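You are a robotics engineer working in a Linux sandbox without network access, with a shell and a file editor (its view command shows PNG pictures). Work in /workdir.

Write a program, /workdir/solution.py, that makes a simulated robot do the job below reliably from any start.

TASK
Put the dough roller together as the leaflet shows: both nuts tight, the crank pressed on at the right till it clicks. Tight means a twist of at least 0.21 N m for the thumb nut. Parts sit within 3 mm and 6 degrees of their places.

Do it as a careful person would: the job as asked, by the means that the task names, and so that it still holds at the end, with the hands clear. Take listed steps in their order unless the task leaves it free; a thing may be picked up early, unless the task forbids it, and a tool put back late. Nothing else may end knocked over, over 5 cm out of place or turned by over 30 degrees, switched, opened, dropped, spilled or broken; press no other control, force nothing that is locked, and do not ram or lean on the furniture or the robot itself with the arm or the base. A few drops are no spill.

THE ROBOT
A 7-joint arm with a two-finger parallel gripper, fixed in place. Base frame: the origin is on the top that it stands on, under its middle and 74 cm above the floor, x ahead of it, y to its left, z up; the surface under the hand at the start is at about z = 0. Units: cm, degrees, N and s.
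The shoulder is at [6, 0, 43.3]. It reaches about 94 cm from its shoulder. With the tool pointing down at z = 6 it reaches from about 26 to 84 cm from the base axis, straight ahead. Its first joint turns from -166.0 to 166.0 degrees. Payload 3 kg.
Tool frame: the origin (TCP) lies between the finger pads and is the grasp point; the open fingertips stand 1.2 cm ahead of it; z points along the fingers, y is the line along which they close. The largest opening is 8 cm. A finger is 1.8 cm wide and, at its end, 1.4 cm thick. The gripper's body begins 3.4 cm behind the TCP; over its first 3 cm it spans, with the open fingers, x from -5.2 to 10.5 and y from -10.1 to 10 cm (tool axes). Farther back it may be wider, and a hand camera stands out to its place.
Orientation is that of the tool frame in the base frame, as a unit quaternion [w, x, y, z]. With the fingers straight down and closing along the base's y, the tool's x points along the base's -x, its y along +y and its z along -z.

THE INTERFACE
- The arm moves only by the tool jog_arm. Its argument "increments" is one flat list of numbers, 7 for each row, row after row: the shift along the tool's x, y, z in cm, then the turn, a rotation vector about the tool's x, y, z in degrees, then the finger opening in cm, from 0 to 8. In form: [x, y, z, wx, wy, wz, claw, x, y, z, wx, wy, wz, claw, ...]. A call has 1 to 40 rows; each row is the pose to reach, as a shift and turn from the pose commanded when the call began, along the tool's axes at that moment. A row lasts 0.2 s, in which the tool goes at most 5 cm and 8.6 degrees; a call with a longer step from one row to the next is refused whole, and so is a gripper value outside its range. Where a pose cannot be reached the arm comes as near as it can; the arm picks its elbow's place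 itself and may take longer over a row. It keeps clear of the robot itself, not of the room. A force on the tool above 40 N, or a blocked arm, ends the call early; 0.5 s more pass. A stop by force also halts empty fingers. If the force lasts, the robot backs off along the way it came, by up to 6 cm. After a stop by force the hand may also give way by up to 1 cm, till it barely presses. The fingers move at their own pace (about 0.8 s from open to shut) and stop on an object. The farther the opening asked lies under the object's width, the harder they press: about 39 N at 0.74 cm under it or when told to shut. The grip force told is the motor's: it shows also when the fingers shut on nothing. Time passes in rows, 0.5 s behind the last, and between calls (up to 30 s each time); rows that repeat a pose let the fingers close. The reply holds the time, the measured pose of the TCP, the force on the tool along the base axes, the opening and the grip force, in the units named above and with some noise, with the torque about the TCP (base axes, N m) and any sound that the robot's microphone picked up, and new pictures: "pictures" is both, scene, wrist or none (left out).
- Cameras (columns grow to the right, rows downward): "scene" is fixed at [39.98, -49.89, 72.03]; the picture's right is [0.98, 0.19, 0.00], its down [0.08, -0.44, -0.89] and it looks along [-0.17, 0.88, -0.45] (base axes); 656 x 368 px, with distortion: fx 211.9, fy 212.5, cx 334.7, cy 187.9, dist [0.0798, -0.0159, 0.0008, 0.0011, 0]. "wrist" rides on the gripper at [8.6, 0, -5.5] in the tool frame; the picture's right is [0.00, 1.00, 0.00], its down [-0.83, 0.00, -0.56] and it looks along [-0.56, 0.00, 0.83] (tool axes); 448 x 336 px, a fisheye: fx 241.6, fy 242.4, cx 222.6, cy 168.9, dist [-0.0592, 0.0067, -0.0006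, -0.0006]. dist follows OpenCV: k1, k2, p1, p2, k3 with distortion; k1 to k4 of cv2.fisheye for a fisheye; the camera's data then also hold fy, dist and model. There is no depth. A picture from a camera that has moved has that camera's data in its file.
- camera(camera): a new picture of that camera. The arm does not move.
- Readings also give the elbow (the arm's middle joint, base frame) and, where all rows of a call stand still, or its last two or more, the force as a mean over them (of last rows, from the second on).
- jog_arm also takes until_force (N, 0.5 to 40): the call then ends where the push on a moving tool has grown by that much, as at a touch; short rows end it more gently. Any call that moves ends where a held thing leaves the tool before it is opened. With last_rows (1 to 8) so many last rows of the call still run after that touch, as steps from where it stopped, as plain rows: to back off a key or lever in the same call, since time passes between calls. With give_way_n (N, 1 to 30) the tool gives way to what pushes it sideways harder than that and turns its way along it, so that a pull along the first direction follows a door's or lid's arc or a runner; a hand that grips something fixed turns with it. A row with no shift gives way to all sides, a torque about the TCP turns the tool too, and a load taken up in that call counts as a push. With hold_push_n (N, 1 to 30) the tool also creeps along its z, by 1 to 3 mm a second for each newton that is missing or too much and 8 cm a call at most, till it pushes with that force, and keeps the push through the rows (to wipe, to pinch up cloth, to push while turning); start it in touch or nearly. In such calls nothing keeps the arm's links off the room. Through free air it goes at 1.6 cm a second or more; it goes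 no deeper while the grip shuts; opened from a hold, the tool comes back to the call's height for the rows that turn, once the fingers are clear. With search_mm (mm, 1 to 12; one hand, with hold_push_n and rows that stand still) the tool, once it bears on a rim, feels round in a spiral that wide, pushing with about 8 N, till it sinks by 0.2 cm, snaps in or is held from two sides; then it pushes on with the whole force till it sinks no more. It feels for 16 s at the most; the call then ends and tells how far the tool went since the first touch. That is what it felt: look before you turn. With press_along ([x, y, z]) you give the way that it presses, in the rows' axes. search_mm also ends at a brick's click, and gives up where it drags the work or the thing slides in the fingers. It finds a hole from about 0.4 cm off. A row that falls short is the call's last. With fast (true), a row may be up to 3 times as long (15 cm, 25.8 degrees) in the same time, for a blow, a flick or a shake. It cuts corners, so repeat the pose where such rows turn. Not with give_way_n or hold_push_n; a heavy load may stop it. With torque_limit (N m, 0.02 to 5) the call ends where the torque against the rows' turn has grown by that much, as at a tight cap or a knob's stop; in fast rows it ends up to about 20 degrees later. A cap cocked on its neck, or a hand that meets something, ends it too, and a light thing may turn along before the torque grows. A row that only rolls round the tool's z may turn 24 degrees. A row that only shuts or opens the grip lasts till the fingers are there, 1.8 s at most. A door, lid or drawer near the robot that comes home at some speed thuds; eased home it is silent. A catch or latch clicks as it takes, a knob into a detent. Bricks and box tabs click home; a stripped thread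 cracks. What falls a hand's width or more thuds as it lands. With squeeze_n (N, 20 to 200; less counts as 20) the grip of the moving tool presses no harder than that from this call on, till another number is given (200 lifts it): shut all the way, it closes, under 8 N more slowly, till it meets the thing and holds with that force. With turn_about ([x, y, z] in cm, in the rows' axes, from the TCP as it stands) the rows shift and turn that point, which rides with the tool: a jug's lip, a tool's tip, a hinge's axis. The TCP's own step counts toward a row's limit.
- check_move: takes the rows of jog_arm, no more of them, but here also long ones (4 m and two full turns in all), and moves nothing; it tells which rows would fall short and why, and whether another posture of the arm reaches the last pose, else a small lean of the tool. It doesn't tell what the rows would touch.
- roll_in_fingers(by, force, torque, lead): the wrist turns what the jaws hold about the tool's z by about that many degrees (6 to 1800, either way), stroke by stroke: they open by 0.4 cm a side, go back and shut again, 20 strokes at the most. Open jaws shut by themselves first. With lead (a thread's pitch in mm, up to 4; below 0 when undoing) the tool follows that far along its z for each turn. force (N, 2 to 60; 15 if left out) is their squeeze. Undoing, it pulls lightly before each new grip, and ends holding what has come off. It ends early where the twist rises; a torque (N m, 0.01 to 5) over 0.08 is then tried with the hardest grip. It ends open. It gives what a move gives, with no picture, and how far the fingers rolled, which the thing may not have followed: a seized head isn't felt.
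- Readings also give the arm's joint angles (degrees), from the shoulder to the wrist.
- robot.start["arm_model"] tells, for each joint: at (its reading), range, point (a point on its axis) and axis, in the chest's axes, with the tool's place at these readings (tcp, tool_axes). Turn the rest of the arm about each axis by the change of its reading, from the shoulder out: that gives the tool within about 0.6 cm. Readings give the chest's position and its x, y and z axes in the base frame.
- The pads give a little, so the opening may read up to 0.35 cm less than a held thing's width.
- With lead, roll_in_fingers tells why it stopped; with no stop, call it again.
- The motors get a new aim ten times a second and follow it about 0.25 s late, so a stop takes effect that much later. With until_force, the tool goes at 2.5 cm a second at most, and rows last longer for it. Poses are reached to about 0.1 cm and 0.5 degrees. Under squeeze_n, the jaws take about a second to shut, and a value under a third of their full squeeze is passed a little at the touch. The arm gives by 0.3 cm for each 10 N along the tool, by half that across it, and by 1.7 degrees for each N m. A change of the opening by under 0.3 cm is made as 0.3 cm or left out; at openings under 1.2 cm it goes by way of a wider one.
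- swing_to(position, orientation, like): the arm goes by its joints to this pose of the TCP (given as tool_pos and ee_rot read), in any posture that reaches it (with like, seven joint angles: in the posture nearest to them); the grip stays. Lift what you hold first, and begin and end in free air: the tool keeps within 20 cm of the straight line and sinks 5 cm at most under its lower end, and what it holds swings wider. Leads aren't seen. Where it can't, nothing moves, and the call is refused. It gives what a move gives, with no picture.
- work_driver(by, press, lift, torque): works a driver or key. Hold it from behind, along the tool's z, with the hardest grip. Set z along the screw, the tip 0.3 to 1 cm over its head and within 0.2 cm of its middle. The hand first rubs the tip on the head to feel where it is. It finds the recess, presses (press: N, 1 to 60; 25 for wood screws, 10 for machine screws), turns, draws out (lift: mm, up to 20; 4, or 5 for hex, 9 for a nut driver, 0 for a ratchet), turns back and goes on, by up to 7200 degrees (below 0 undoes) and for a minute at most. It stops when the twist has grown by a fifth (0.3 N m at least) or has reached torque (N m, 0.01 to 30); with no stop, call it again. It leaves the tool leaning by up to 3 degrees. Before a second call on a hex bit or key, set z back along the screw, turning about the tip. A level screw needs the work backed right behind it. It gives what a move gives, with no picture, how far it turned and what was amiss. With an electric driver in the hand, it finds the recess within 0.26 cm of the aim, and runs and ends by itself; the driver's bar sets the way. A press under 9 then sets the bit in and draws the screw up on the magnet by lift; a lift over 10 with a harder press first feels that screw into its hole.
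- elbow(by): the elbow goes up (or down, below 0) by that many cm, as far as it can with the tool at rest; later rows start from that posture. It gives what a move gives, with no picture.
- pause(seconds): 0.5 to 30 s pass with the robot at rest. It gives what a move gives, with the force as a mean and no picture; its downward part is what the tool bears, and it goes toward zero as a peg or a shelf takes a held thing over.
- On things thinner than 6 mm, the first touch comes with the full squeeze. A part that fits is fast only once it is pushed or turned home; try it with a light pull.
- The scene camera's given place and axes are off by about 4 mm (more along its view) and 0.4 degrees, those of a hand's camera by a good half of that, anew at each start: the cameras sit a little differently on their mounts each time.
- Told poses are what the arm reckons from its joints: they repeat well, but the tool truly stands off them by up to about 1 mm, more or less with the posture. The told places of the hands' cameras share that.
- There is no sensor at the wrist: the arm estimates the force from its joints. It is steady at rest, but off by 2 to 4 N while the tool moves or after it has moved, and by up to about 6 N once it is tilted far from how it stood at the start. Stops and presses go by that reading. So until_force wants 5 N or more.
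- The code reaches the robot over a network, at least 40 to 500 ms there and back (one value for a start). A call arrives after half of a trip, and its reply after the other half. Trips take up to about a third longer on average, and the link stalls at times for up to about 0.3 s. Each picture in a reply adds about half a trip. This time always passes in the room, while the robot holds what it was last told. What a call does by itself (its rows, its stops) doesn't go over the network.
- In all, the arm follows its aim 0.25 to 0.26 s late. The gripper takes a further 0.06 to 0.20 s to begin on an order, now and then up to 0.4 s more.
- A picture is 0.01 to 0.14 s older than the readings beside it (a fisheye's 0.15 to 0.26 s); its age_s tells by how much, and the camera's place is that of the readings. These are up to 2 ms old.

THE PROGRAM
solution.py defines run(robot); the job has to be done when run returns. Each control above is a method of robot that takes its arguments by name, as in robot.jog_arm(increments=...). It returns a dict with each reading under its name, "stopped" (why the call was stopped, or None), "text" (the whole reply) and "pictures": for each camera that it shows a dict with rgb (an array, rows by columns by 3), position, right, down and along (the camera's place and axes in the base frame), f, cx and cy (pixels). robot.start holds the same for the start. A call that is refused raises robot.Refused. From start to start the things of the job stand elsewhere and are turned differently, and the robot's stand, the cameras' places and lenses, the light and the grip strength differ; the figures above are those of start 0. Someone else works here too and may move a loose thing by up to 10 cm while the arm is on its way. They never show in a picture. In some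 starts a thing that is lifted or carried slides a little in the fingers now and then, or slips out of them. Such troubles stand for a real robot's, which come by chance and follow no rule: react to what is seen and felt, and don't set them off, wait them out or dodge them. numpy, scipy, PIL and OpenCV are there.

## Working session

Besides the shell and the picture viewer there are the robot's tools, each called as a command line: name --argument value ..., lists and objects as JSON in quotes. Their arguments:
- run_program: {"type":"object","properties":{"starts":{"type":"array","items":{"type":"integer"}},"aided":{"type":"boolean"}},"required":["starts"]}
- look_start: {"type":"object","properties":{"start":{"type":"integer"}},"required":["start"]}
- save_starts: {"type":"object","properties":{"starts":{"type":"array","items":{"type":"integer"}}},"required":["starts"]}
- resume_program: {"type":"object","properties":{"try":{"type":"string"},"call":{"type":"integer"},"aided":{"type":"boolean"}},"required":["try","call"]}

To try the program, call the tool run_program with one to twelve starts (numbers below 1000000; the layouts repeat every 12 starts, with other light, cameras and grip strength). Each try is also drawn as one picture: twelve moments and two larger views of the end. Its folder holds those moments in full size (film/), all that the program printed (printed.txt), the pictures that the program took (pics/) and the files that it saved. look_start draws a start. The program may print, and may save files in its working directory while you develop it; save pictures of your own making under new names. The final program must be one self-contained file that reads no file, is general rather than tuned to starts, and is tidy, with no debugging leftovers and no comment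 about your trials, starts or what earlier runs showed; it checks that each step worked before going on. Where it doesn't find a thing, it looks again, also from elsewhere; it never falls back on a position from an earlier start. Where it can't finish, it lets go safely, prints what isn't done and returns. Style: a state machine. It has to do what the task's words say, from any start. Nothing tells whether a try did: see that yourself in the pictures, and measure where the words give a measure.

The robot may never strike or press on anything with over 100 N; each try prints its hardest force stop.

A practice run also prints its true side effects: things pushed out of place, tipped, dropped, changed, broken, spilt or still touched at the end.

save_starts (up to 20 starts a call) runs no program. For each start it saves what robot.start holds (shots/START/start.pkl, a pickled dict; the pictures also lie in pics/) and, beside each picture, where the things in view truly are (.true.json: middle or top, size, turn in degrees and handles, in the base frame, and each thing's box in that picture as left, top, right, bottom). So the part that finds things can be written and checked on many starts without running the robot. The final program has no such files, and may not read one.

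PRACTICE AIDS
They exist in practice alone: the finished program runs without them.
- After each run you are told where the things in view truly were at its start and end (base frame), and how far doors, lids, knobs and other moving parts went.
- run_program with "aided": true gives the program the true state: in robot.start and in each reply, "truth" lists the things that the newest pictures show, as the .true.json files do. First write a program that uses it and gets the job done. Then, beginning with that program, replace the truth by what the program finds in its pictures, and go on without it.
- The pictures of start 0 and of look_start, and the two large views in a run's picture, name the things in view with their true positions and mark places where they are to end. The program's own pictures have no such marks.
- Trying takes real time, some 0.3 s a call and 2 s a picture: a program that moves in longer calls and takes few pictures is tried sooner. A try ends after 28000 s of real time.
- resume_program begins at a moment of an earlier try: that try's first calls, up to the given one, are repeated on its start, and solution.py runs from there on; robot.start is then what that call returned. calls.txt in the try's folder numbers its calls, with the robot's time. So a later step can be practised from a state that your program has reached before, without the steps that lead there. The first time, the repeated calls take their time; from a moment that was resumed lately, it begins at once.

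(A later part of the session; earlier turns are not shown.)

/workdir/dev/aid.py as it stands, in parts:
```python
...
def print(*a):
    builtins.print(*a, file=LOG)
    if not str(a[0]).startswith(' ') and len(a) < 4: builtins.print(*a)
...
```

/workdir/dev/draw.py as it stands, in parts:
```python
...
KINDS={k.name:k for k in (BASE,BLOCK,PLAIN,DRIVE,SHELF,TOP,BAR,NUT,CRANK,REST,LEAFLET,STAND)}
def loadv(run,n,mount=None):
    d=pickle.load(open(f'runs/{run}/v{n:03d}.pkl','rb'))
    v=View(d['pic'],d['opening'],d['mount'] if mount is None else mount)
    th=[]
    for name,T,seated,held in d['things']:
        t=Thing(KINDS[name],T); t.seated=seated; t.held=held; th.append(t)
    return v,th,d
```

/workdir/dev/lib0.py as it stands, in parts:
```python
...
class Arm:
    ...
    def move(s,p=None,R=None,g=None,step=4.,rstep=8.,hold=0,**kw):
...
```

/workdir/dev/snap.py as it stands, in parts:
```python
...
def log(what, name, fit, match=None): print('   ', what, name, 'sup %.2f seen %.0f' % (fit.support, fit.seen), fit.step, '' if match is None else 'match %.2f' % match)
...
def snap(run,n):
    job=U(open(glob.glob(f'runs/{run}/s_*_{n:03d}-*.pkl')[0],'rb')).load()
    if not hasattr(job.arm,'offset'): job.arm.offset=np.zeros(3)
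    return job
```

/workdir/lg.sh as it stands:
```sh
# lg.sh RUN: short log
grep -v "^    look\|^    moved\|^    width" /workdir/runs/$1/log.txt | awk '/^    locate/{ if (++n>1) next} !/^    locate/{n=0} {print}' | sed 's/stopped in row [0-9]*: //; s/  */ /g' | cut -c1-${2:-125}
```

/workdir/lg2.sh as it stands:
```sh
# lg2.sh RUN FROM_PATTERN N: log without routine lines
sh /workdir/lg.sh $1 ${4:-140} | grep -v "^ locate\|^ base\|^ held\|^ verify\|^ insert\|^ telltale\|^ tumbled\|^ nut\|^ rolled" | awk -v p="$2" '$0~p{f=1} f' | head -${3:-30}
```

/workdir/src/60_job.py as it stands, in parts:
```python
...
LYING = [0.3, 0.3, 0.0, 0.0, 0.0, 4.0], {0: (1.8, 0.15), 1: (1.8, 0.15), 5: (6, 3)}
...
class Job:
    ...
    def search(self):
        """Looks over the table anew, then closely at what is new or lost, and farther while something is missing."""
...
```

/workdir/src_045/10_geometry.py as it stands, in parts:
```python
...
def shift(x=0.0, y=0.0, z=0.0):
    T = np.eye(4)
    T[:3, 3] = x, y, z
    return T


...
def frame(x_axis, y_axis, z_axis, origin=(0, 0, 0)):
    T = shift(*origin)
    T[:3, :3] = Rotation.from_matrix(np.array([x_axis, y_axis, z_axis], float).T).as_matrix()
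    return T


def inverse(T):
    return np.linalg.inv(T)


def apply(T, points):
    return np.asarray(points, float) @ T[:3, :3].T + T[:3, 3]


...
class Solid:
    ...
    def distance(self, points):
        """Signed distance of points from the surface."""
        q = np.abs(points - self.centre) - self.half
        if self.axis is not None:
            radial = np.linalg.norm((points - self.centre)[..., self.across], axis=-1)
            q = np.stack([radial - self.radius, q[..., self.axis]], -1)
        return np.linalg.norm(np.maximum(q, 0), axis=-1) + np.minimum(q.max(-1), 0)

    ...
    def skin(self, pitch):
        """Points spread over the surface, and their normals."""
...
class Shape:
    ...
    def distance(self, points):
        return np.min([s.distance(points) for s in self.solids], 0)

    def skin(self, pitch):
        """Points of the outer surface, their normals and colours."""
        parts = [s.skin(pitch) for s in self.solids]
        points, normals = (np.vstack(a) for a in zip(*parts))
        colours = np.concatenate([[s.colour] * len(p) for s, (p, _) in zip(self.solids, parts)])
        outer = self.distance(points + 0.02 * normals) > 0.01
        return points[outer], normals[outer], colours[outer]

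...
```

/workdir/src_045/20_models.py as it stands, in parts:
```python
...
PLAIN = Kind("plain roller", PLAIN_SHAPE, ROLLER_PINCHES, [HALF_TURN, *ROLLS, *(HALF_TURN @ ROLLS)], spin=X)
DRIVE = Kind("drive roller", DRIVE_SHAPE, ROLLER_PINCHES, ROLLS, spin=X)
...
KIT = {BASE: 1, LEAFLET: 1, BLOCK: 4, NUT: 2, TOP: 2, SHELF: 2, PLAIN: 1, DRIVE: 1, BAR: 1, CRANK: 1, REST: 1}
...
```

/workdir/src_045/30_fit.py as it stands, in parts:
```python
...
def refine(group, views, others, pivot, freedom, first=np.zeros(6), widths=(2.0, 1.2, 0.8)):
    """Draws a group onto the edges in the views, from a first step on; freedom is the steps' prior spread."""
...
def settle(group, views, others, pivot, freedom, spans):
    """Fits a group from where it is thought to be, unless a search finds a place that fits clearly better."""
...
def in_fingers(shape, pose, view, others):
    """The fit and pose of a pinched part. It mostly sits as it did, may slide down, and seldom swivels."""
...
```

```bash
cd /workdir; grep -H DROPPED runs/046_*/log.txt | cut -c10-100; cat tmp/ms.py | head -30; sh lg2.sh 046_start70 "DROPPED drive" 60 150
```

```text
start70/log.txt:DROPPED drive roller f 0.73 [ 40.99 -24.32  17.92] x
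start71/log.txt:DROPPED bearing block f 0.43 [65.36  1.62 14.58] x
start71/log.txt:DROPPED drive roller f 0.76 [47.56  7.97 19.24] x
start72/log.txt:DROPPED bearing block f 0.15 [59.08  9.55 17.02] x
start72/log.txt:DROPPED bearing block f 0.20 [59.67  9.63 14.92] x
start73/log.txt:DROPPED bearing block f 0.82 [ 41.85 -42.55  22.73] x
start73/log.txt:DROPPED top block f 0.05 [ 59.74 -39.61  13.29] x
start74/log.txt:DROPPED bearing block f 0.69 [ 43.16 -35.89  24.03] x
start74/log.txt:DROPPED crank f 0.09 [ 48.   -58.23   8.3 ] x
start75/log.txt:DROPPED top block f 0.32 [ 49.81 -39.61  17.34] x
start75/log.txt:DROPPED tie bar f 0.08 [ 66.49 -43.82  11.16] x
start76/log.txt:DROPPED dough shelf f 0.22 [ 33.93 -41.08  12.56] x
start76/log.txt:DROPPED top block f 0.23 [ 55.36 -48.6   13.03] x
start76/log.txt:DROPPED thumb nut f 0.01 [ 58.74 -43.84  12.06] x
start77/log.txt:DROPPED drive roller f 0.28 [33.53 17.12 10.21] x
start77/log.txt:DROPPED tie bar f 0.26 [67.53  9.9  19.11] x
start79/log.txt:DROPPED bearing block f 0.90 [ 34.26 -28.7   21.47] x
start79/log.txt:DROPPED plain roller f 0.07 [ 29.89 -16.    18.79] x
start79/log.txt:DROPPED dough shelf f 0.54 [ 31.72 -36.95  14.09] x
start79/log.txt:DROPPED bearing block f 0.02 [ 24.68 -29.35   5.94] x
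start79/log.txt:DROPPED drive roller f 0.84 [ 41.55 -28.33  18.51] x
start80/log.txt:DROPPED bearing block f 0.01 [ 43.16 -62.38  11.76] x
start81/log.txt:DROPPED drive roller f 0.19 [11.2  36.47 11.93] x
import glob,sys
for f in sorted(glob.glob('src/[1-5]*.py')): exec(open(f).read())
exec(open('dev/draw.py').read())
sc=float(sys.argv[1]); n=int(sys.argv[2]); ims=[]
for a in sys.argv[3:]:
    run,k=a.split(':'); v,th,d=loadv(run if '_' in run else '032_start'+run,int(k.rstrip('rh')))
    ims.append(draw(v,[] if k.endswith('r') else [t.body for t,e in zip(th,d['things']) if e[3] or not k.endswith('h')],sc))
cv2.imwrite('tmp/a.png',tile(ims,n))
DROPPED drive roller f 0.73 [ 40.99 -24.32 17.92] x
Trouble in 'carry': test drop
Trouble in 'choose': no drive roller is found
Trouble in 'choose': no drive roller is in reach
Trouble in 'choose': no drive roller is in reach
Trouble in 'choose': no drive roller is in reach
Trouble in 'choose': no drive roller is in reach
Trouble in 'choose': no drive roller is in reach
Trouble in 'choose': no drive roller is in reach
Trouble in 'choose': no drive roller is in reach
Not done: drive roller, right top block, left top block, tie bar, right thumb nut, left thumb nut, crank
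```

```bash
cd /workdir && ls runs/046_start70/film; python - <<'E'
import cv2,glob,numpy as np
ims=[]
for s in (70,71,79,77,73):
    f=cv2.imread(f'runs/046_start{s}/film.png'); ims.append(f[600:,640:])
ims.append(np.zeros_like(ims[0]))
cv2.imwrite('tmp/a.png',np.vstack([np.hstack(ims[i:i+2]) for i in (0,2,4)]))
E
```

```text
00_0s.png
01_23s.png
02_66s.png
03_98s.png
04_131s.png
05_196s.png
06_245s.png
07_340s.png
08_423s.png
09_524s.png
10_727s.png
11_801s.png
```

View /workdir/tmp/a.png

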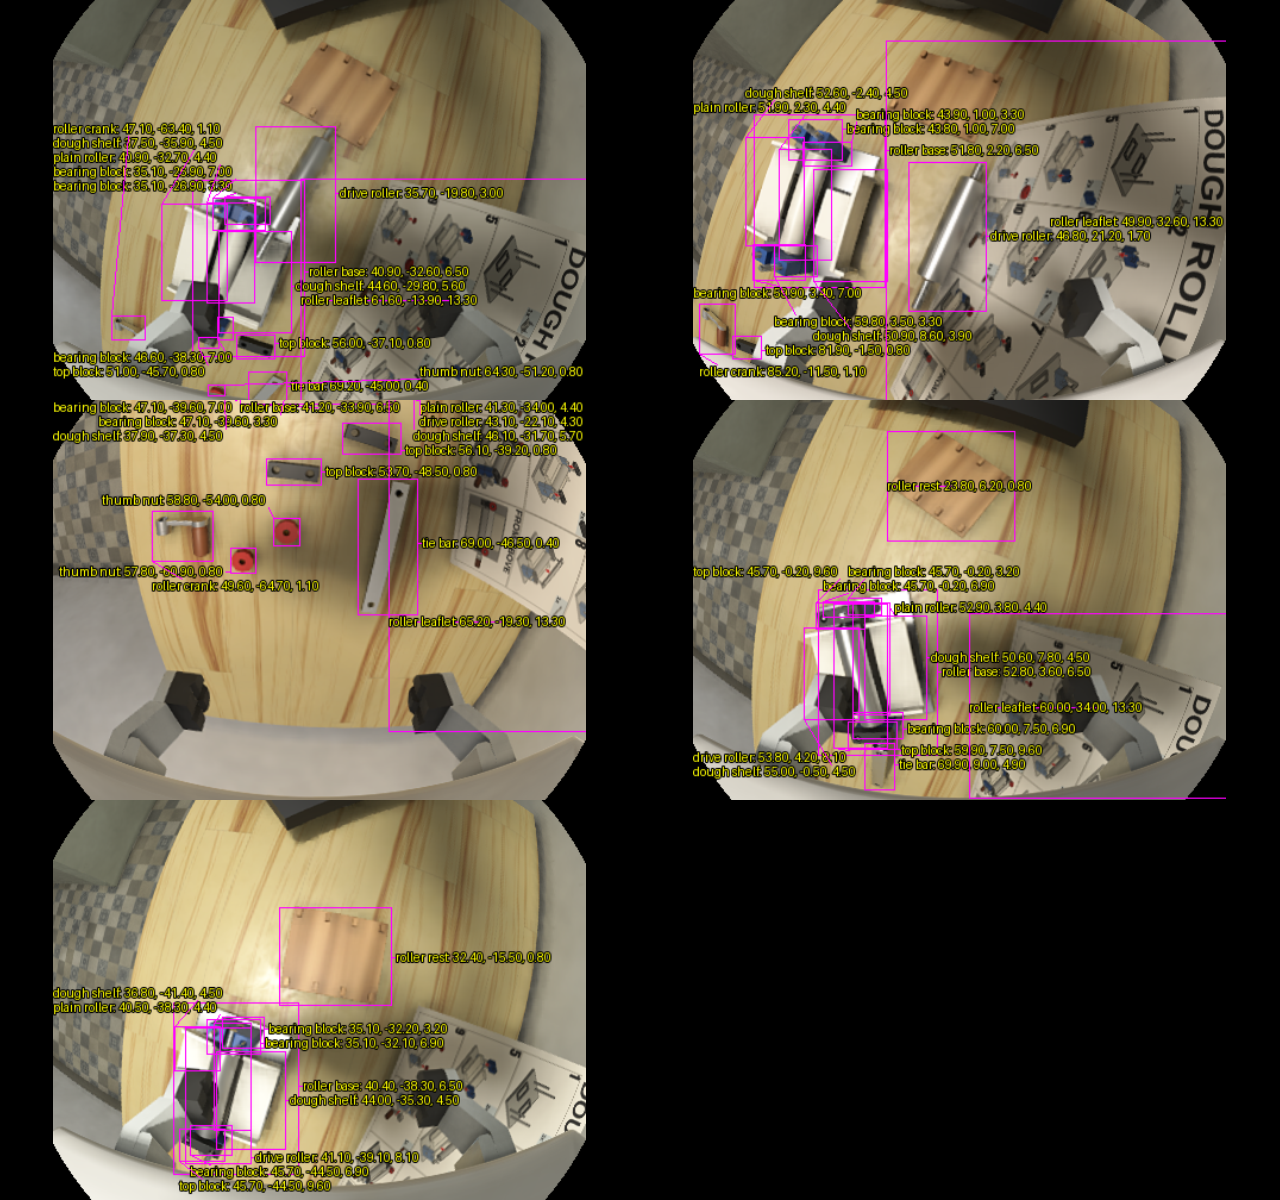

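```bash
cd /workdir && python - <<'E'
import glob,re,numpy as np
for f in sorted(glob.glob('runs/0[34][0-9]_start*/moves.txt')):
    L=open(f).read().splitlines()
    for i,l in enumerate(L):
        if 'left the tool' in l or 'held thing l' in l:
            j=i
            while j>0 and "'until_force': 8" not in L[j]: j-=1
            def pos(l): return np.array([float(x) for x in re.search(r'\} \[([^\]]*)\]',l).group(1).split()])
            t=lambda l: float(re.search(r't=([\d.]+)',l).group(1))
            try:
                path=sum(np.linalg.norm(pos(L[k+1])-pos(L[k])) for k in range(j+1,i))
                print(f[5:16], 'calls',i-j-1, L[i].split()[2], 'dt %.1f path %.1f z %.1f w %s'%(t(L[i])-t(L[j+1]),path,pos(L[i])[2], re.search(r' w ([\d.]+)',L[j+1]).group(1)))
            except Exception as e: print(f,e)
E
```

```text
032_start12 calls 4 swing_to dt 7.3 path 16.2 z 16.2 w 5.76
032_start14 calls 3 jog_arm dt 7.6 path 14.2 z 16.1 w 2.1
032_start20 calls 1 jog_arm dt 4.2 path 7.0 z 13.2 w 0.55
037_start25 calls 4 swing_to dt 9.6 path 37.3 z 16.8 w 1.76
038_start30 calls 1 jog_arm dt 1.8 path 2.8 z 8.2 w 0.54
039_start39 calls 1 jog_arm dt 2.8 path 4.3 z 8.1 w 0.53
039_start41 calls 1 jog_arm dt 2.2 path 2.5 z 5.2 w 1.76
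039_start44 calls 3 jog_arm dt 4.4 path 6.5 z 9.2 w 5.78
039_start44 calls 4 swing_to dt 6.4 path 26.4 z 13.1 w 5.78
039_start44 calls 4 swing_to dt 5.6 path 12.9 z 13.9 w 1.75
039_start44 calls 3 jog_arm dt 4.6 path 9.4 z 12.1 w 1.75
041_start52 calls 1 jog_arm dt 2.0 path 2.9 z 8.3 w 0.55
045_start61 calls 1 jog_arm dt 2.9 path 4.0 z 3.4 w 2.1
045_start67 calls 1 jog_arm dt 1.9 path 2.4 z 5.2 w 1.76
046_start73 calls 52 swing_to dt 154.4 path 195.9 z 16.4 w 5.73
046_start75 calls 4 swing_to dt 7.3 path 11.1 z 12.1 w 5.77
046_start76 calls 1 jog_arm dt 2.7 path 3.9 z 3.3 w 5.78
046_start76 calls 3 jog_arm dt 7.0 path 13.6 z 11.0 w 2.92
```

```bash
cd /workdir && sh lg2.sh 046_start73 "DROPPED top" 75 170 | grep -v tumbled; cat tmp/p2.py; ls runs/046_start73 | grep "^s_" | sort -t_ -k3 | tail -22 | tr '\n' ' '
```

```text
DROPPED top block f 0.05 [ 59.74 -39.61 13.29] x
Trouble in 'carry': test drop
 found top block 2.58 [ 59.63 -39.55 0.9 ] yaw 104 [-1. 0. -0.]
right top block fin r80 w 5.8 [-0. -0. 1.45] lean 0 cam+0 short 0.0 cost 0.3 0.0 0.4
 felt [-0.03 0.02 2.33] [-0.8 1.1 0.8] it sank and bears again, or is held from two sides; the commanded pose is now the measured one
 felt [-0.07 0.06 -0.09] [-0.8 0.9 0.5] it sank and bears again, or is held from two sides; the commanded pose is now the measured one
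left top block STG askew 90>0 to [ 18. -36.] r72 w 5.8 [0.93 0. 0.43] lean 22 cam-1 short 0.0 cost 0.9 0.0 0.8
left top block fin r40 w 5.8 [0. 0. 0.15] lean 0 cam+0 short 0.0 cost 0.3 0.0 0.4
 felt [-0.13 -0.01 4.31] [-0.2 -0.9 4.4] None
 felt [-0.28 0.01 4.35] [-0.5 1.6 5.9] None
 felt [-0.3 -0.19 4.33] [1.4 2.1 5. ] None
 felt [-0.32 -0.25 4.32] [-0.3 1.2 8.6] None
Trouble in 'insert': the left top block does not go in
 split swing [-51.1 55.2 -0.1 76. 3.1 31. 72.1] [ -51.84 58.32 2.38 75.6 3.86 13.26 -178.85]
 split swing [ -51.5 58.6 2. 75.1 3.4 13.5 -178. ] [-48.94 68.71 -0.09 48.06 -0.54 74.21 -2.94]
 found thumb nut 2.66 [ 59.36 -60.97 0.8 ] yaw -17 [-0. 0. 1.]
 felt [-0.11 0. 4.43] [-2.3 0.3 6.3] None
 felt [-0.28 0.14 4.44] [-1.1 -0.7 4.6] None
 felt [-0.24 0.04 4.37] [-1.3 2.1 7.9] None
 felt [-0.5 -0.05 4.41] [ 0.6 -1.3 5.9] None
Trouble in 'insert': the left top block does not go in
 split swing [-51.9 55.2 1. 76.3 1.8 30.4 73. ] [ -51.81 58.23 2.39 75.76 3.86 13.18 -178.85]
 split swing [ -51.5 58.4 2.1 75.1 4.3 14. -178.9] [-48.89 68.52 -0.09 48.42 -0.54 74.05 -2.94]
 found thumb nut 2.66 [ 59.36 -60.97 0.8 ] yaw -17 [-0. -0. 1.]
left top block fin r41 w 5.8 [-0. 0. -0.1] lean 22 cam+1 short 0.0 cost 0.8 0.0 0.4
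 felt [ 0.1 -0.13 3.96] [0.2 2.4 5. ] None
 felt [-0.17 -0.22 3.99] [0.9 1. 5.5] None
 felt [-0.11 -0.18 3.97] [-0.4 1.7 6.8] None
 felt [-0.1 -0.31 3.97] [0.9 0.9 3.8] None
Trouble in 'insert': the left top block does not go in
 split swing [-51.3 55. 0.1 76.6 3.3 30.5 72.1] [ -51.81 58.24 2.39 75.75 3.86 13.18 -178.85]
 split swing [ -51.5 58.4 2.1 75.1 4.3 13.7 -178.6] [-48.89 68.53 -0.09 48.4 -0.54 74.06 -2.94]
 found thumb nut 2.65 [ 59.34 -60.98 0.8 ] yaw -17 [-0. 0. 1.]
 heard thud
Trouble in 'carry': the held thing left the tool; the commanded pose is now the measured one
 found top block 1.86 [ 47.12 -46.71 0.8 ] yaw 130 [0. 0. 1.]
Trouble in 'choose': no top block is in reach
Trouble in 'choose': no top block is in reach
Trouble in 'choose': no top block is in reach
Trouble in 'choose': no top block is in reach
Trouble in 'choose': no top block is in reach
Not done: left top block, tie bar, right thumb nut, left thumb nut, crank
exec(open('dev/snap.py').read())
job=snap(sys.argv[1],int(sys.argv[2])); job.step=next(s for s in job.steps if not s.done); print(job.step.name)
t=min((t for t in job.things if t.kind is job.step.kind and not t.seated),key=lambda t:np.linalg.norm(t.middle-job.base.middle))
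t.pose=t.kind.levelled(t.pose)
print(inverse(job.base.pose)@t.pose); P=job.planner(t)
gs=P.grips(t.pose); print(len(gs))
import collections; C=collections.Counter()
itself=Room([t])
for g in gs:
    tool=t.pose@g.pose; shut=hand_shape(g.width+.3,True)
    r='self' if height_of(shut,tool)<.1 or itself.gap(shut,[tool],.1)<.1 else 'room' if P.room.gap(hand_shape(g.width+1,True),[tool],.35)<.35 else 'ik' if job.kinematics.solve(tool) is None else 'ok' if P.on_table(t.pose,g) else 'way'
    C[g.width,r]+=1
print(C); print([round(P.clears(t.pose,steps(0,7,1.2)[:,None]*Z),2)], P.room.gaps(t.kind.shape,[raised(t.pose,h) for h in steps(0,7,1.2)],2))
p=job.plan_for([t]); p and log_plan(job.step,p)
s_1175.8_122-carry.pkl s_1180.7_123-align.pkl s_1183.0_124-insert.pkl s_1263.3_125-recover.pkl s_1265.4_126-search.pkl s_1315.2_127-carry.pkl s_1324.7_128-recover.pkl s_1328.5_129-search.pkl s_1379.1_130-choose.pkl s_1379.1_131-recover.pkl s_1410.0_132-search.pkl s_1424.2_133-choose.pkl s_1424.2_134-recover.pkl s_1455.2_135-search.pkl s_1470.7_136-choose.pkl s_1470.7_137-recover.pkl s_1501.7_138-search.pkl s_1517.5_139-choose.pkl s_1517.5_140-recover.pkl s_1548.5_141-search.pkl s_1563.9_142-choose.pkl s_1563.9_143-give_up.pkl 
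```

```bash
cd /workdir && grep -A75 "DROPPED top" runs/046_start73/log.txt | grep -v "locate\|base " | cut -c1-140 | head -40; grep -n -B3 -A22 "left top block STG" runs/046_start73/log.txt | cut -c1-140
```

```text
DROPPED top block f 0.05 [ 59.74 -39.61  13.29] x
Trouble in 'carry': test drop
    look 73 t=686
    look 74 t=689
    look 75 t=692
    look 76 t=696
    found top block 2.58 [ 59.63 -39.55   0.9 ] yaw 104 [-1.  0. -0.]
    look 77 t=704
    look 78 t=708
    look 79 t=714
    look 80 t=723
    look 81 t=730
    tumbled match 0.80 sup 0.72 merit 0.66 ev 67.9 True [ 59.74 -39.6    0.79] [ 1.   -0.   -0.03]
    tumbled match 0.80 sup 0.65 merit 0.61 ev 49.2 True [ 59.74 -39.6    0.8 ] [-1.  0. -0.]
    tumbled match 0.66 sup 0.62 merit 0.53 ev 13.5 True [ 59.77 -39.64   0.88] [-0.49 -0.01  0.87]
    tumbled match 0.80 sup 0.73 merit 0.67 ev 72.9 True [ 59.75 -39.6    0.8 ] [1.   0.01 0.03]
    tumbled match 0.80 sup 0.72 merit 0.66 ev 69.6 True [ 59.74 -39.58   0.79] [-1.   -0.01  0.03]
    tumbled match 0.79 sup 0.74 merit 0.68 ev 80.8 True [ 59.73 -39.57   0.81] [ 1.   -0.01  0.06]
    tumbled match 0.79 sup 0.72 merit 0.65 ev 63.5 True [ 59.74 -39.6    0.9 ] [-1.  0. -0.]
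    tumbled match 0.79 sup 0.72 merit 0.65 ev 64.0 True [ 59.74 -39.6    0.89] [-1.  0. -0.]
    tumbled match 0.79 sup 0.72 merit 0.65 ev 63.1 True [ 59.74 -39.6    0.89] [-1. -0.  0.]
    tumbled match 0.79 sup 0.71 merit 0.64 ev 61.1 True [ 59.74 -39.6    0.89] [ 1. -0. -0.]
    tumbled match 0.79 sup 0.72 merit 0.65 ev 64.6 True [ 59.74 -39.6    0.89] [1. 0. 0.]
right top block fin r80 w 5.8 [-0.   -0.    1.45] lean 0 cam+0 short 0.0 cost 0.3 0.0 0.4
    look 82 t=745
    width 5.77 5.8 36.0
    look 83 t=756
    held top block sup 0.97 seen 78 [-0.06  0.04 -0.01 -0.05 -0.02  0.01] match 0.84
    moved [-0.06  0.04 -0.01 -0.05 -0.02  0.01]
    look 84 t=765
    held top block sup 0.94 seen 78 [-0.03  0.    0.02  0.05  0.35 -0.03] match 0.86
    moved [-0.03  0.    0.02  0.05  0.35 -0.03]
    insert True [ 0.04 -0.04  4.14] [-1.   0.1  1.7]
    look 85 t=770
    held top block sup 0.91 seen 78 [ 0.01  0.   -0.01 -0.04  0.16  0.03] match 0.84
    moved [ 0.01  0.   -0.01 -0.04  0.16  0.03]
    felt [-0.03  0.02  2.33] [-0.8  1.1  0.8] stopped in row 10: it sank and bears again, or is held from two sides; the commanded pose is n
    insert True [-0.02  0.02  2.32] [-1.8 -0.1  0.7]
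    look 86 t=777
    held top block sup 0.75 seen 90 [-0.    0.    0.    0.03  0.08 -0.01] match 0.71
367-    insert False [-0.05  0.04 -0.1 ] [-1.7  2.   4.5]
368-    look 87 t=790
369-    verify top block sup 0.78 seen 95 [-0.06  0.04 -0.05  0.05 -0.05 -0.04] match 0.73
370:left top block STG askew 90>0 to [ 18. -36.] r72 w 5.8 [0.93 0.   0.43] lean 22 cam-1 short 0.0 cost 0.9 0.0 0.8
371-    look 88 t=800
372-    locate top block sup 0.93 seen 90 [ 0.01 -0.17 -0.    0.    0.    0.07] match 0.82
373-    width 5.77 5.8 36.1
374-    look 89 t=809
375-    held top block sup 0.96 seen 76 [-0.51 -0.01  0.45 -0.06  0.08  0.07] match 0.66
376-    moved [-0.51 -0.01  0.45 -0.06  0.08  0.07]
377-    look 90 t=824
378-    held top block sup 0.97 seen 75 [-0.04  0.    0.02 -0.08  0.17  0.07] match 0.64
379-    moved [-0.04  0.    0.02 -0.08  0.17  0.07]
380-    look 91 t=834
381-    locate top block sup 0.63 seen 90 [ 0.12  0.11 -0.   -0.    0.   -1.07] match 0.33
382-left top block fin r40 w 5.8 [0.   0.   0.15] lean 0 cam+0 short 0.0 cost 0.3 0.0 0.4
383-    look 92 t=839
384-    locate top block sup 0.80 seen 83 [ 0.01 -0.    0.   -0.    0.   -0.21] match 0.80
385-    width 5.73 5.8 35.8
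386-    look 93 t=851
387-    held top block sup 0.97 seen 79 [ 0.04 -0.   -0.12  0.07 -0.18 -0.04] match 0.66
388-    moved [ 0.04 -0.   -0.12  0.07 -0.18 -0.04]
389-    look 94 t=858
390-    held top block sup 0.96 seen 79 [ 0.06  0.    0.07  0.15  0.19 -0.04] match 0.64
391-    moved [ 0.06  0.    0.07  0.15  0.19 -0.04]
392-    base  sup 0.75 seen 370 [-0.23  0.06  0.06 -0.    0.    0.08] 
```

```bash
cd /workdir && cat src/30_fit.py
```

```text
# ---------------------------------------------------------------- fitting shapes to pictures

EDGE_TRUST = 0.3  # the points along one edge share most of their error


def ramp(values, zero, one):
    return np.clip((values - zero) / (one - zero), 0, 1)


def sample(image, pixels):
    """Bilinear samples of an image at an array of pixel places."""
    flat = np.clip(pixels.reshape(-1, 2), -1e4, 1e4).astype(np.float32)
    padded = np.zeros((-(-max(len(flat), 1) // 512) * 512, 2), np.float32)
    padded[:len(flat)] = flat
    values = cv2.remap(image, padded.reshape(-1, 512, 2), None, cv2.INTER_LINEAR,
                       borderMode=cv2.BORDER_REPLICATE)
    return values.reshape(len(padded), -1)[:len(flat)].reshape(pixels.shape[:-1] + image.shape[2:])


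class View:
    """One picture of the wrist camera, with the hand that is in it."""

    def __init__(self, picture, opening, mount):
        self.rgb = np.ascontiguousarray(picture["rgb"])
        self.smooth = cv2.GaussianBlur(self.rgb.astype(np.float32), (0, 0), 0.6)
        self.focus, self.axis = np.array([picture["f"], picture["fy"]]), np.array([picture["cx"], picture["cy"]])
        self.distortion = np.r_[1, picture["dist"]]
        self.told = frame(picture["right"], picture["down"], picture["along"], picture["position"])
        self.tool = self.told @ inverse(CAMERA)
        self.hand = [(hand_shape(opening), self.tool)]
        self.remount(mount)

    def remount(self, mount):
        """Corrects the told place of the camera by the error of its mount."""
        self.pose = self.told @ mount
        self.eye = self.pose[:3, 3]

    def bent(self, angle):
        return angle * np.polyval(self.distortion[::-1], angle * angle)

    def project(self, points):
        local = (points - self.eye) @ self.pose[:3, :3]
        aside = np.hypot(local[..., :1], local[..., 1:2]) + 1e-9
        angle = np.minimum(np.arctan2(aside, local[..., 2:]), 1.5)
        return self.axis + self.focus * local[..., :2] * self.bent(angle) / aside

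    def rays(self, pixels):
        aside, angles = (pixels - self.axis) / self.focus, steps(0, 1.5, 0.01)
        angle = np.interp(np.linalg.norm(aside, axis=1), self.bent(angles), angles)[:, None]
        return np.c_[unit(aside) * np.sin(angle), np.cos(angle)] @ self.pose[:3, :3].T

    def shows(self, pixels, border=3):
        height, width = self.rgb.shape[:2]
        u, v = pixels[..., 0], pixels[..., 1]
        return ((u > border) & (u < width - 1 - border) & (v > border) & (v < height - 1 - border)
                & (np.hypot(u - self.axis[0], v - self.axis[1]) < 0.9 * self.focus[0]))

    def sees(self, points, bodies=()):
        """Which points lie in the picture, hidden neither by the hand nor by the bodies."""
        seen = self.shows(self.project(points))
        index = np.flatnonzero(seen)
        rays = points[index] - self.eye
        depth, rays = np.linalg.norm(rays, axis=1), unit(rays)
        first = np.minimum(cast(bodies, self.eye, rays, -0.02)[0], cast(self.hand, self.eye, rays, 0.25)[0])
        seen[index] = first > depth - 0.05
        return seen


class Edges:
    """The edges of a posed shape that a view shows, and the contrast found across each.

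    Offsets across an edge are in pixels, but close to the lens in units of FINEST cm."""

    PITCH, FINEST = 0.5, 0.04

    def __init__(self, view, shape, T, others, reach):
        bodies = [(shape, T)] + list(others)
        points, tangents = shape.outline(apply(inverse(T), view.eye))
        points, tangents = apply(T, points), tangents @ T[:3, :3].T
        slant = np.linalg.norm(np.cross(tangents, unit(points - view.eye)), axis=1)
        keep = view.sees(points, bodies) & (slant > 0.25)
        self.view, self.points, tangents = view, points[keep], tangents[keep]
        self.pixels = view.project(self.points)
        slopes = np.stack([view.project(self.points + 0.01 * a) - self.pixels for a in (X, Y, Z)], -1) / 0.01
        along = np.einsum("nij,nj->ni", slopes, tangents)
        self.length = np.minimum(np.linalg.norm(along, axis=1) * shape.pitch / 3, 1.5)
        along = unit(along)
        scale = np.maximum(self.FINEST * view.focus[0] / np.linalg.norm(self.points - view.eye, axis=1), 1)
        self.normals = np.stack([-along[:, 1], along[:, 0]], 1) * scale[:, None]
        self.slopes = np.einsum("ni,nij->nj", self.normals, slopes) / scale[:, None] ** 2
        aside = self.slopes / (self.slopes ** 2).sum(1, keepdims=True)
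        before, after = (cast(bodies, view.eye, unit(self.points + s * aside - view.eye))[1] for s in (-1, 1))
        self.before, self.after, self.contrast = before, after, before != after
        self.weight = self.length * np.where(self.contrast, 1.0, 0.4)
        self.offsets = np.arange(-reach, reach + 1e-6, self.PITCH)
        self.strength = self._profiles(along, before, after)
        behind, ahead = (sample(view.smooth, self.pixels + s * self.normals).sum(1) for s in (-1.5, 1.5))
        self.bloom = 0.45 * (behind - ahead) / (behind + ahead + 1) / scale  # light bleeds into the darker side

    def _profiles(self, along, before, after):
        across = np.r_[self.offsets[0] - self.PITCH, self.offsets, self.offsets[-1] + self.PITCH]
        places = self.pixels[:, None] + across[:, None] * self.normals[:, None]
        colours = sum(sample(self.view.smooth, places + s * along[:, None]) for s in (-1.3, 0, 1.3)) / 3
        level = colours.mean(1, keepdims=True) + 30
        change = ((colours[:, 2:] - colours[:, :-2]) / level) @ OPPONENT.T
        expected = TONE[after] - TONE[before]
        expected[SHINY[before] | SHINY[after], 0] *= 0.0
        expected[(before == DARK) != (after == DARK), 0] = np.where(after == DARK, -1, 1)[
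            (before == DARK) != (after == DARK)]
        sure = np.linalg.norm(expected, axis=1, keepdims=True) > 0.15
        agreement = np.einsum("nmc,nc->nm", unit(change), unit(expected))
        gate = np.where(sure, np.clip(0.6 + 1.5 * agreement, 0.1, 1.0), 1.0)
        return np.linalg.norm(change, axis=2) * gate * self.view.shows(places[:, 1:-1], 1)

    def peaks(self, count=3):
        """Offsets in pixels and firmness (0 to 1) of the strongest edges across each point."""
        a, b, c = self.strength[:, :-2], self.strength[:, 1:-1], self.strength[:, 2:]
        height = np.where((b > a) & (b >= c), b, 0)
        offset = self.offsets[1:-1] + self.PITCH * np.clip(0.5 * (a - c) / (a - 2 * b + c - 1e-9), -1, 1)
        best = np.argsort(-height, 1)[:, :count]
        height = np.take_along_axis(height, best, 1)
        return np.take_along_axis(offset, best, 1) - self.bloom[:, None], firmness(height)

    def motion(self, T):
        """Pixels that each point moves across its edge for a small step of the frame T."""
        slopes = self.slopes @ T[:3, :3]
        return np.c_[slopes, np.radians(np.cross(apply(inverse(T), self.points), slopes))]


def firmness(strength):
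    return strength ** 2 / (strength ** 2 + 0.06 ** 2)


def pull(offsets, firm, moved, width):
    """For each edge point: the offset that its nearby peaks agree on, and their weight."""
    share = firm * np.exp(-0.5 * ((offsets - moved[:, None]) / width) ** 2)
    total = share.sum(1) + 1e-9
    return (share * offsets).sum(1) / total, total / (total + 0.3) * firm.max(1, initial=0)


def edges_of(group, views, others, move, reach):
    """The edges of a group of (shape, pose) bodies, moved together, in each view."""
    group = [(shape, move @ T) for shape, T in group]
    return [Edges(view, shape, T, group[:i] + group[i + 1:] + others, reach)
            for view in views for i, (shape, T) in enumerate(group)]


def search(group, views, others, pivot, spans):
    """The best move of a group on a grid of steps in the frame pivot. spans: step's index -> (range, pitch)."""
    index = list(spans)
    trials = grid(*[steps(-span, span, pitch) for span, pitch in spans.values()])
    score = np.zeros(len(trials))
    radius = max(shape.radius for shape, _ in group)
    travel = np.linalg.norm([s if i < 3 else np.radians(s) * radius for i, (s, _) in spans.items()])
    for view in views:
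        reach = min(np.ceil(travel * view.focus[0] / np.linalg.norm(pivot[:3, 3] - view.eye)) + 3, 45)
        for edges in edges_of(group, [view], others, np.eye(4), reach):
            if len(edges.points):
                firm = cv2.GaussianBlur(np.sqrt(edges.strength * firmness(edges.strength)), (9, 1), 1.6)
                firm = np.minimum(firm, 0.5) * edges.weight[:, None]
                moved = edges.motion(pivot)[:, index] @ trials.T
                column = np.clip(np.rint((moved + reach) / Edges.PITCH), 0, firm.shape[1] - 1)
                score += np.take_along_axis(firm, column.astype(int), 1).sum(0)
    step = np.zeros(6)
    step[index] = trials[score.argmax()]
    return step


class Fit:
    """A group's step in the frame of its pivot and the same as a move in the room.

    seen is how much of its outline the views should show, and support the share of that which they do.
    merit is that share with the faint creases counted in; it is less where little is seen.
    evidence is how much more of the edges is found than missed."""

    def __init__(self, step, pivot, found, outline, weight):
        self.step, self.seen = step, outline.sum()
        self.support, self.merit = outline @ found / (self.seen + 1e-6), weight @ found / (weight.sum() + 5)
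        self.evidence, self.move = weight @ (found - 0.5), pivot @ from_step(step) @ inverse(pivot)


def refine(group, views, others, pivot, freedom, first=np.zeros(6), widths=(2.0, 1.2, 0.8)):
    """Draws a group onto the edges in the views, from a first step on; freedom is the steps' prior spread."""
    stiffness = np.diag(1 / np.maximum(freedom, 1e-4) ** 2)
    total = np.array(first, float)
    for width in widths:
        here = pivot @ from_step(total)
        edges = edges_of(group, views, others, here @ inverse(pivot), 2 * width + 2)
        motion = np.vstack([e.motion(here) for e in edges])
        weight = np.concatenate([e.weight for e in edges])
        offsets, firm = (np.vstack(a) for a in zip(*[e.peaks() for e in edges]))
        step = np.zeros(6)
        for _ in range(8):
            target, trust = pull(offsets, firm, motion @ step, width)
            weighted = motion.T * (weight * trust * EDGE_TRUST)
            step = np.linalg.solve(weighted @ motion + stiffness, weighted @ target - stiffness @ (total - first))
        total += step
    found = (firm * (np.abs(offsets - (motion @ step)[:, None]) < 1.0)).max(1, initial=0)
    return Fit(total, pivot, found, np.concatenate([e.length * e.contrast for e in edges]), weight)


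def settle(group, views, others, pivot, freedom, spans):
    """Fits a group from where it is thought to be, unless a search finds a place that fits clearly better."""
    near = refine(group, views, others, pivot, freedom)
    first = search(group, views, others, pivot, spans)
    if all(abs(first[i] - near.step[i]) < pitch for i, (_, pitch) in spans.items()):
        return near
    far = refine(group, views, others, pivot, freedom, first)
    return far if far.support - near.support > 0.06 + 2 / (min(near.seen, far.seen) + 1) else near


def in_fingers(shape, pose, view, others):
    """The fit and pose of a pinched part. It mostly sits as it did, may slide down, and seldom swivels."""
    def best_of(guesses, play):
        fits = [(refine([(shape, T)], [view], others, view.tool, [play, 0.1, play, 0.6, 0.7, 0.5]), T, doubt)
                for T, doubt in guesses]
        fit, T, doubt = max(fits, key=lambda entry: entry[0].merit - entry[2])
        return fit.merit - doubt, fit, fit.move @ T

    level = np.cross(view.tool[:3, 1], Z)
    slides = [(0, down) for down in (-0.6, *steps(0.4, 2.4, 0.4))] + list(grid((-0.5, 0.5), (0.6, 1.2)))
    best = max(best_of([(pose, 0.0)], 0.1),
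               best_of([(shift(*(aside * level - down * Z)) @ pose, 0.08 + 0.1 * (aside != 0 or down < 0))
                        for aside, down in slides], 0.25), key=lambda entry: entry[0])
    if best[0] < 0.4:
        swivelled = best_of([(view.tool @ turn(Y, angle) @ inverse(view.tool) @ pose, abs(angle) / 300)
                             for angle in steps(-45, 45, np.degrees(0.5 / shape.radius))], 0.25)
        if swivelled[0] > max(0.55, best[0] + 0.25):
            best = swivelled
    return best[1:]


def calibrate(views, bodies, mount):
    """Finds the error of the wrist camera's mount from views of resting bodies.

    Returns it with the bodies' poses. The arm's own error is allowed for in each view."""
    spreads = [[0.25] * 3 + [0.3] * 3] + [[1, 1, 0.005, 0.01, 0.01, 3]] * len(bodies)
    spreads += [[0.035] * 3 + [0.03] * 3] * len(views)
    stiffness = np.diag(1 / np.concatenate(spreads) ** 2)
    total = np.zeros((len(spreads), 6))
    total[0] = as_step(mount)
    for width in (3.0, 2.0, 1.2, 0.8, 0.8):
        posed = [(shape, T @ from_step(step)) for (shape, T), step in zip(bodies, total[1:])]
        rows = []
        for k, view in enumerate(views, 1 + len(bodies)):
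            view.remount(from_step(total[0] + total[k]))
            for i, (shape, T) in enumerate(posed):
                edges = Edges(view, shape, T, posed[:i] + posed[i + 1:], 2 * width + 2)
                motion = np.zeros((len(edges.points),) + total.shape)
                motion[:, 0] = motion[:, k] = -edges.motion(view.pose)
                motion[:, 1 + i] = edges.motion(T)
                rows.append((motion.reshape(len(motion), total.size), edges.weight * EDGE_TRUST, *edges.peaks()))
        motion, weight, offsets, firm = (np.concatenate(a) for a in zip(*rows))
        step = np.zeros(total.size)
        for _ in range(8):
            target, trust = pull(offsets, firm, motion @ step, width)
            weighted = motion.T * (weight * trust)
            step = np.linalg.solve(weighted @ motion + stiffness, weighted @ target - stiffness @ total.ravel())
        total += step.reshape(total.shape)
    mount = from_step(total[0])
    for view in views:
        view.remount(mount)
    return mount, [T @ from_step(step) for (_, T), step in zip(bodies, total[1:])]
```

```bash
cd /workdir && python tmp/ms.py 1.4 2 046_start73:77r 046_start73:88r 046_start73:89r 046_start73:93r
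```

```text
(no output)
```

View /workdir/tmp/a.png

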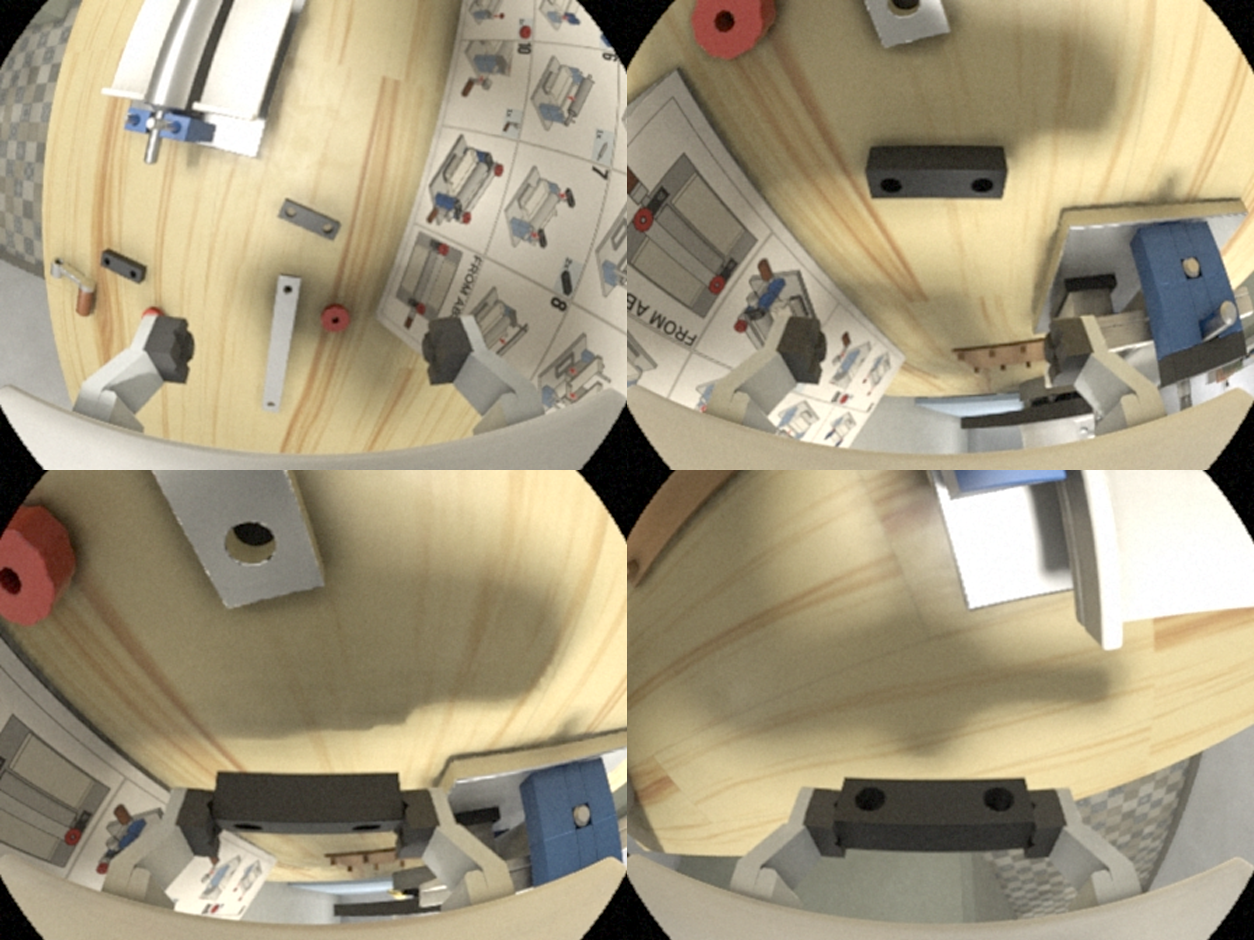

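```bash
cd /workdir && cat dev/draw.py | head -30; cat > tmp/la.py <<'E'
exec(open('dev/snap.py').read())
import re,collections
def alikes(kind):
    half=np.ptp(kind.skin,axis=0)/2; c=(kind.skin.max(0)+kind.skin.min(0))/2
    out=[]
    for R in Rotation.create_group('O').as_matrix():
        if np.abs(np.abs(R)@half-half).max()<0.2:
            T=shift(*c)@frame(*R.T)@shift(*-c)
            if all(kind.shape.distance(apply(inverse(P)@T,kind.skin)).max()>0.05 or abs(np.abs((inverse(P)@T)[2,2])-1)>.1 for P in [np.eye(4)]+out): out.append(T)
    return [np.eye(4)]+out
AL={k:alikes(k) for k in KIT if k.pinches}
print({k.name:len(v) for k,v in AL.items()})
R=collections.defaultdict(list)
for run in sys.argv[1:]:
    L=open(f'runs/{run}/log.txt').read().splitlines()
    for i,l in enumerate(L):
        if l.startswith('    width') :
            for mode,j in (('near',i-2),('held',i+1)):
                m=re.match(r'    look (\d+)',L[j])
                if not m: continue
                k=int(m.group(1)); v,th,d=loadv(run,k)
                name=re.match(r'    \w+ (.*) sup',L[j+1])
                if not name: continue
                kind=KINDS[name.group(1)]
                if kind in (PLAIN,DRIVE): continue
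                t=min((t for t in th if t.kind is kind),key=lambda t:np.linalg.norm(t.middle-v.tool[:3,3]))
                others=[o.body for o in th if o is not t]
                if mode=='near': T0=settle([t.body],[v],others,shift(*t.middle),*LYING).move@t.pose
                else: T0=in_fingers(kind.shape,t.pose,v,others)[1]
                fs=[refine([(kind.shape,T0@A)],[v],others,shift(*apply(T0,kind.shape.centre)),[.1]*3+[.5]*3) for A in AL[kind]]
                if len(fs)>1:
                    dm=max(f.merit for f in fs[1:])-fs[0].merit; de=max(f.evidence for f in fs[1:])-fs[0].evidence
                    R[kind.name,mode].append((round(dm,2),round(de),run[-2:],k))
for k,v in R.items(): print(k,len(v),'med',np.median([a[0] for a in v]),[tuple(map(str,a)) for a in sorted(v)[::-1][:4]])
E
python tmp/la.py 045_start5{8,9} 045_start6{0,1,2,3,4,5} 046_start73 2>&1 | sed "s/'//g"
```

```text
import pickle
def q2T(p,q):
    T=shift(*p); T[:3,:3]=Rotation.from_quat([q[1],q[2],q[3],q[0]]).as_matrix(); return T
def loadview(f,mount=None,opening=8.):
    p=pickle.load(open(f,'rb')); return View(p,q2T(p['tool_pos'],p['ee_rot']),opening,mount)
def planar(x,y,yaw,z=0): return shift(x,y,z)@turn(Z,yaw)
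def draw(view,bodies,sc=3,focus=None,pad=12,size=None):
    im=view.rgb[...,::-1]
    im=(255*np.clip(im/np.percentile(im,99),0,1)**.75).astype(np.uint8)
    es=[Edges(view,s,T,bodies[:i]+bodies[i+1:],2) for i,(s,T) in enumerate(bodies)]
    x0=y0=0
    if focus is not None and len(es[focus].pixels):
        px=es[focus].pixels; x0,y0=np.maximum(px.min(0)-pad,0).astype(int); x1,y1=(px.max(0)+pad).astype(int); im=im[y0:y1,x0:x1]
    if size: sc=min(size[0]/im.shape[1],size[1]/im.shape[0])
    im=cv2.resize(im,None,fx=sc,fy=sc,interpolation=cv2.INTER_CUBIC)
    for e in es:
        for p,c in zip(e.pixels,e.contrast):
            cv2.circle(im,(int(((p[0]-x0+.5)*sc-.5)*16),int(((p[1]-y0+.5)*sc-.5)*16)),14,(0,255,0) if c else (255,0,255),-1,cv2.LINE_AA,4)
    return im
def tile(ims,n):
    h=max(i.shape[0] for i in ims); w=max(i.shape[1] for i in ims)
    ims=[cv2.copyMakeBorder(i,0,h-i.shape[0],0,w-i.shape[1],0) for i in ims]
    while len(ims)%n: ims.append(np.zeros_like(ims[0]))
    return np.vstack([np.hstack(ims[i:i+n]) for i in range(0,len(ims),n)])
def survey(i):
    import glob
    d=pickle.load(open(sorted(glob.glob(f'runs/00[89]_start{i}/survey.pkl'))[0],'rb'))
    vs=[View(p,8.,np.eye(4)) for p in d['views']]
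    return d,vs
def truth_bodies(things):
{bearing block: 2, thumb nut: 2, top block: 2, dough shelf: 2, plain roller: 2, drive roller: 4, tie bar: 1, crank: 4}
(bearing block, near) 37 med -0.08 [(0.03, 1, 64, 11), (0.01, -2, 73, 11), (-0.0, -2, 65, 16), (0.0, -2, 62, 11)]
(bearing block, held) 37 med -0.13 [(-0.02, -7, 60, 41), (-0.03, -11, 63, 12), (-0.04, -12, 73, 17), (-0.04, -12, 58, 17)]
(dough shelf, near) 19 med -0.43 [(-0.27, -77, 63, 31), (-0.34, -93, 62, 24), (-0.36, -103, 73, 28), (-0.37, -98, 64, 27)]
(dough shelf, held) 18 med -0.485 [(-0.39, -110, 63, 32), (-0.42, -113, 64, 24), (-0.45, -124, 63, 28), (-0.46, -126, 65, 33)]
(top block, near) 21 med -0.15 [(0.19, 21, 73, 92), (0.18, 22, 73, 88), (0.13, 12, 73, 126), (-0.1, -12, 63, 47)]
(top block, held) 21 med -0.19 [(0.19, 22, 73, 127), (0.18, 21, 73, 93), (0.02, 1, 73, 89), (-0.14, -17, 64, 44)]
(thumb nut, near) 17 med -0.32 [(-0.15, -10, 63, 69), (-0.2, -14, 62, 70), (-0.2, -15, 65, 61), (-0.21, -15, 62, 62)]
(thumb nut, held) 16 med -0.59 [(-0.17, -13, 62, 71), (-0.43, -28, 63, 70), (-0.45, -30, 61, 79), (-0.54, -32, 61, 70)]
(crank, near) 13 med -0.27 [(-0.18, -33, 59, 73), (-0.2, -32, 63, 77), (-0.21, -42, 63, 81), (-0.24, -49, 58, 72)]
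(crank, held) 12 med -0.255 [(-0.2, -31, 64, 74), (-0.21, -43, 63, 82), (-0.21, -45, 65, 78), (-0.24, -38, 59, 74)]
```

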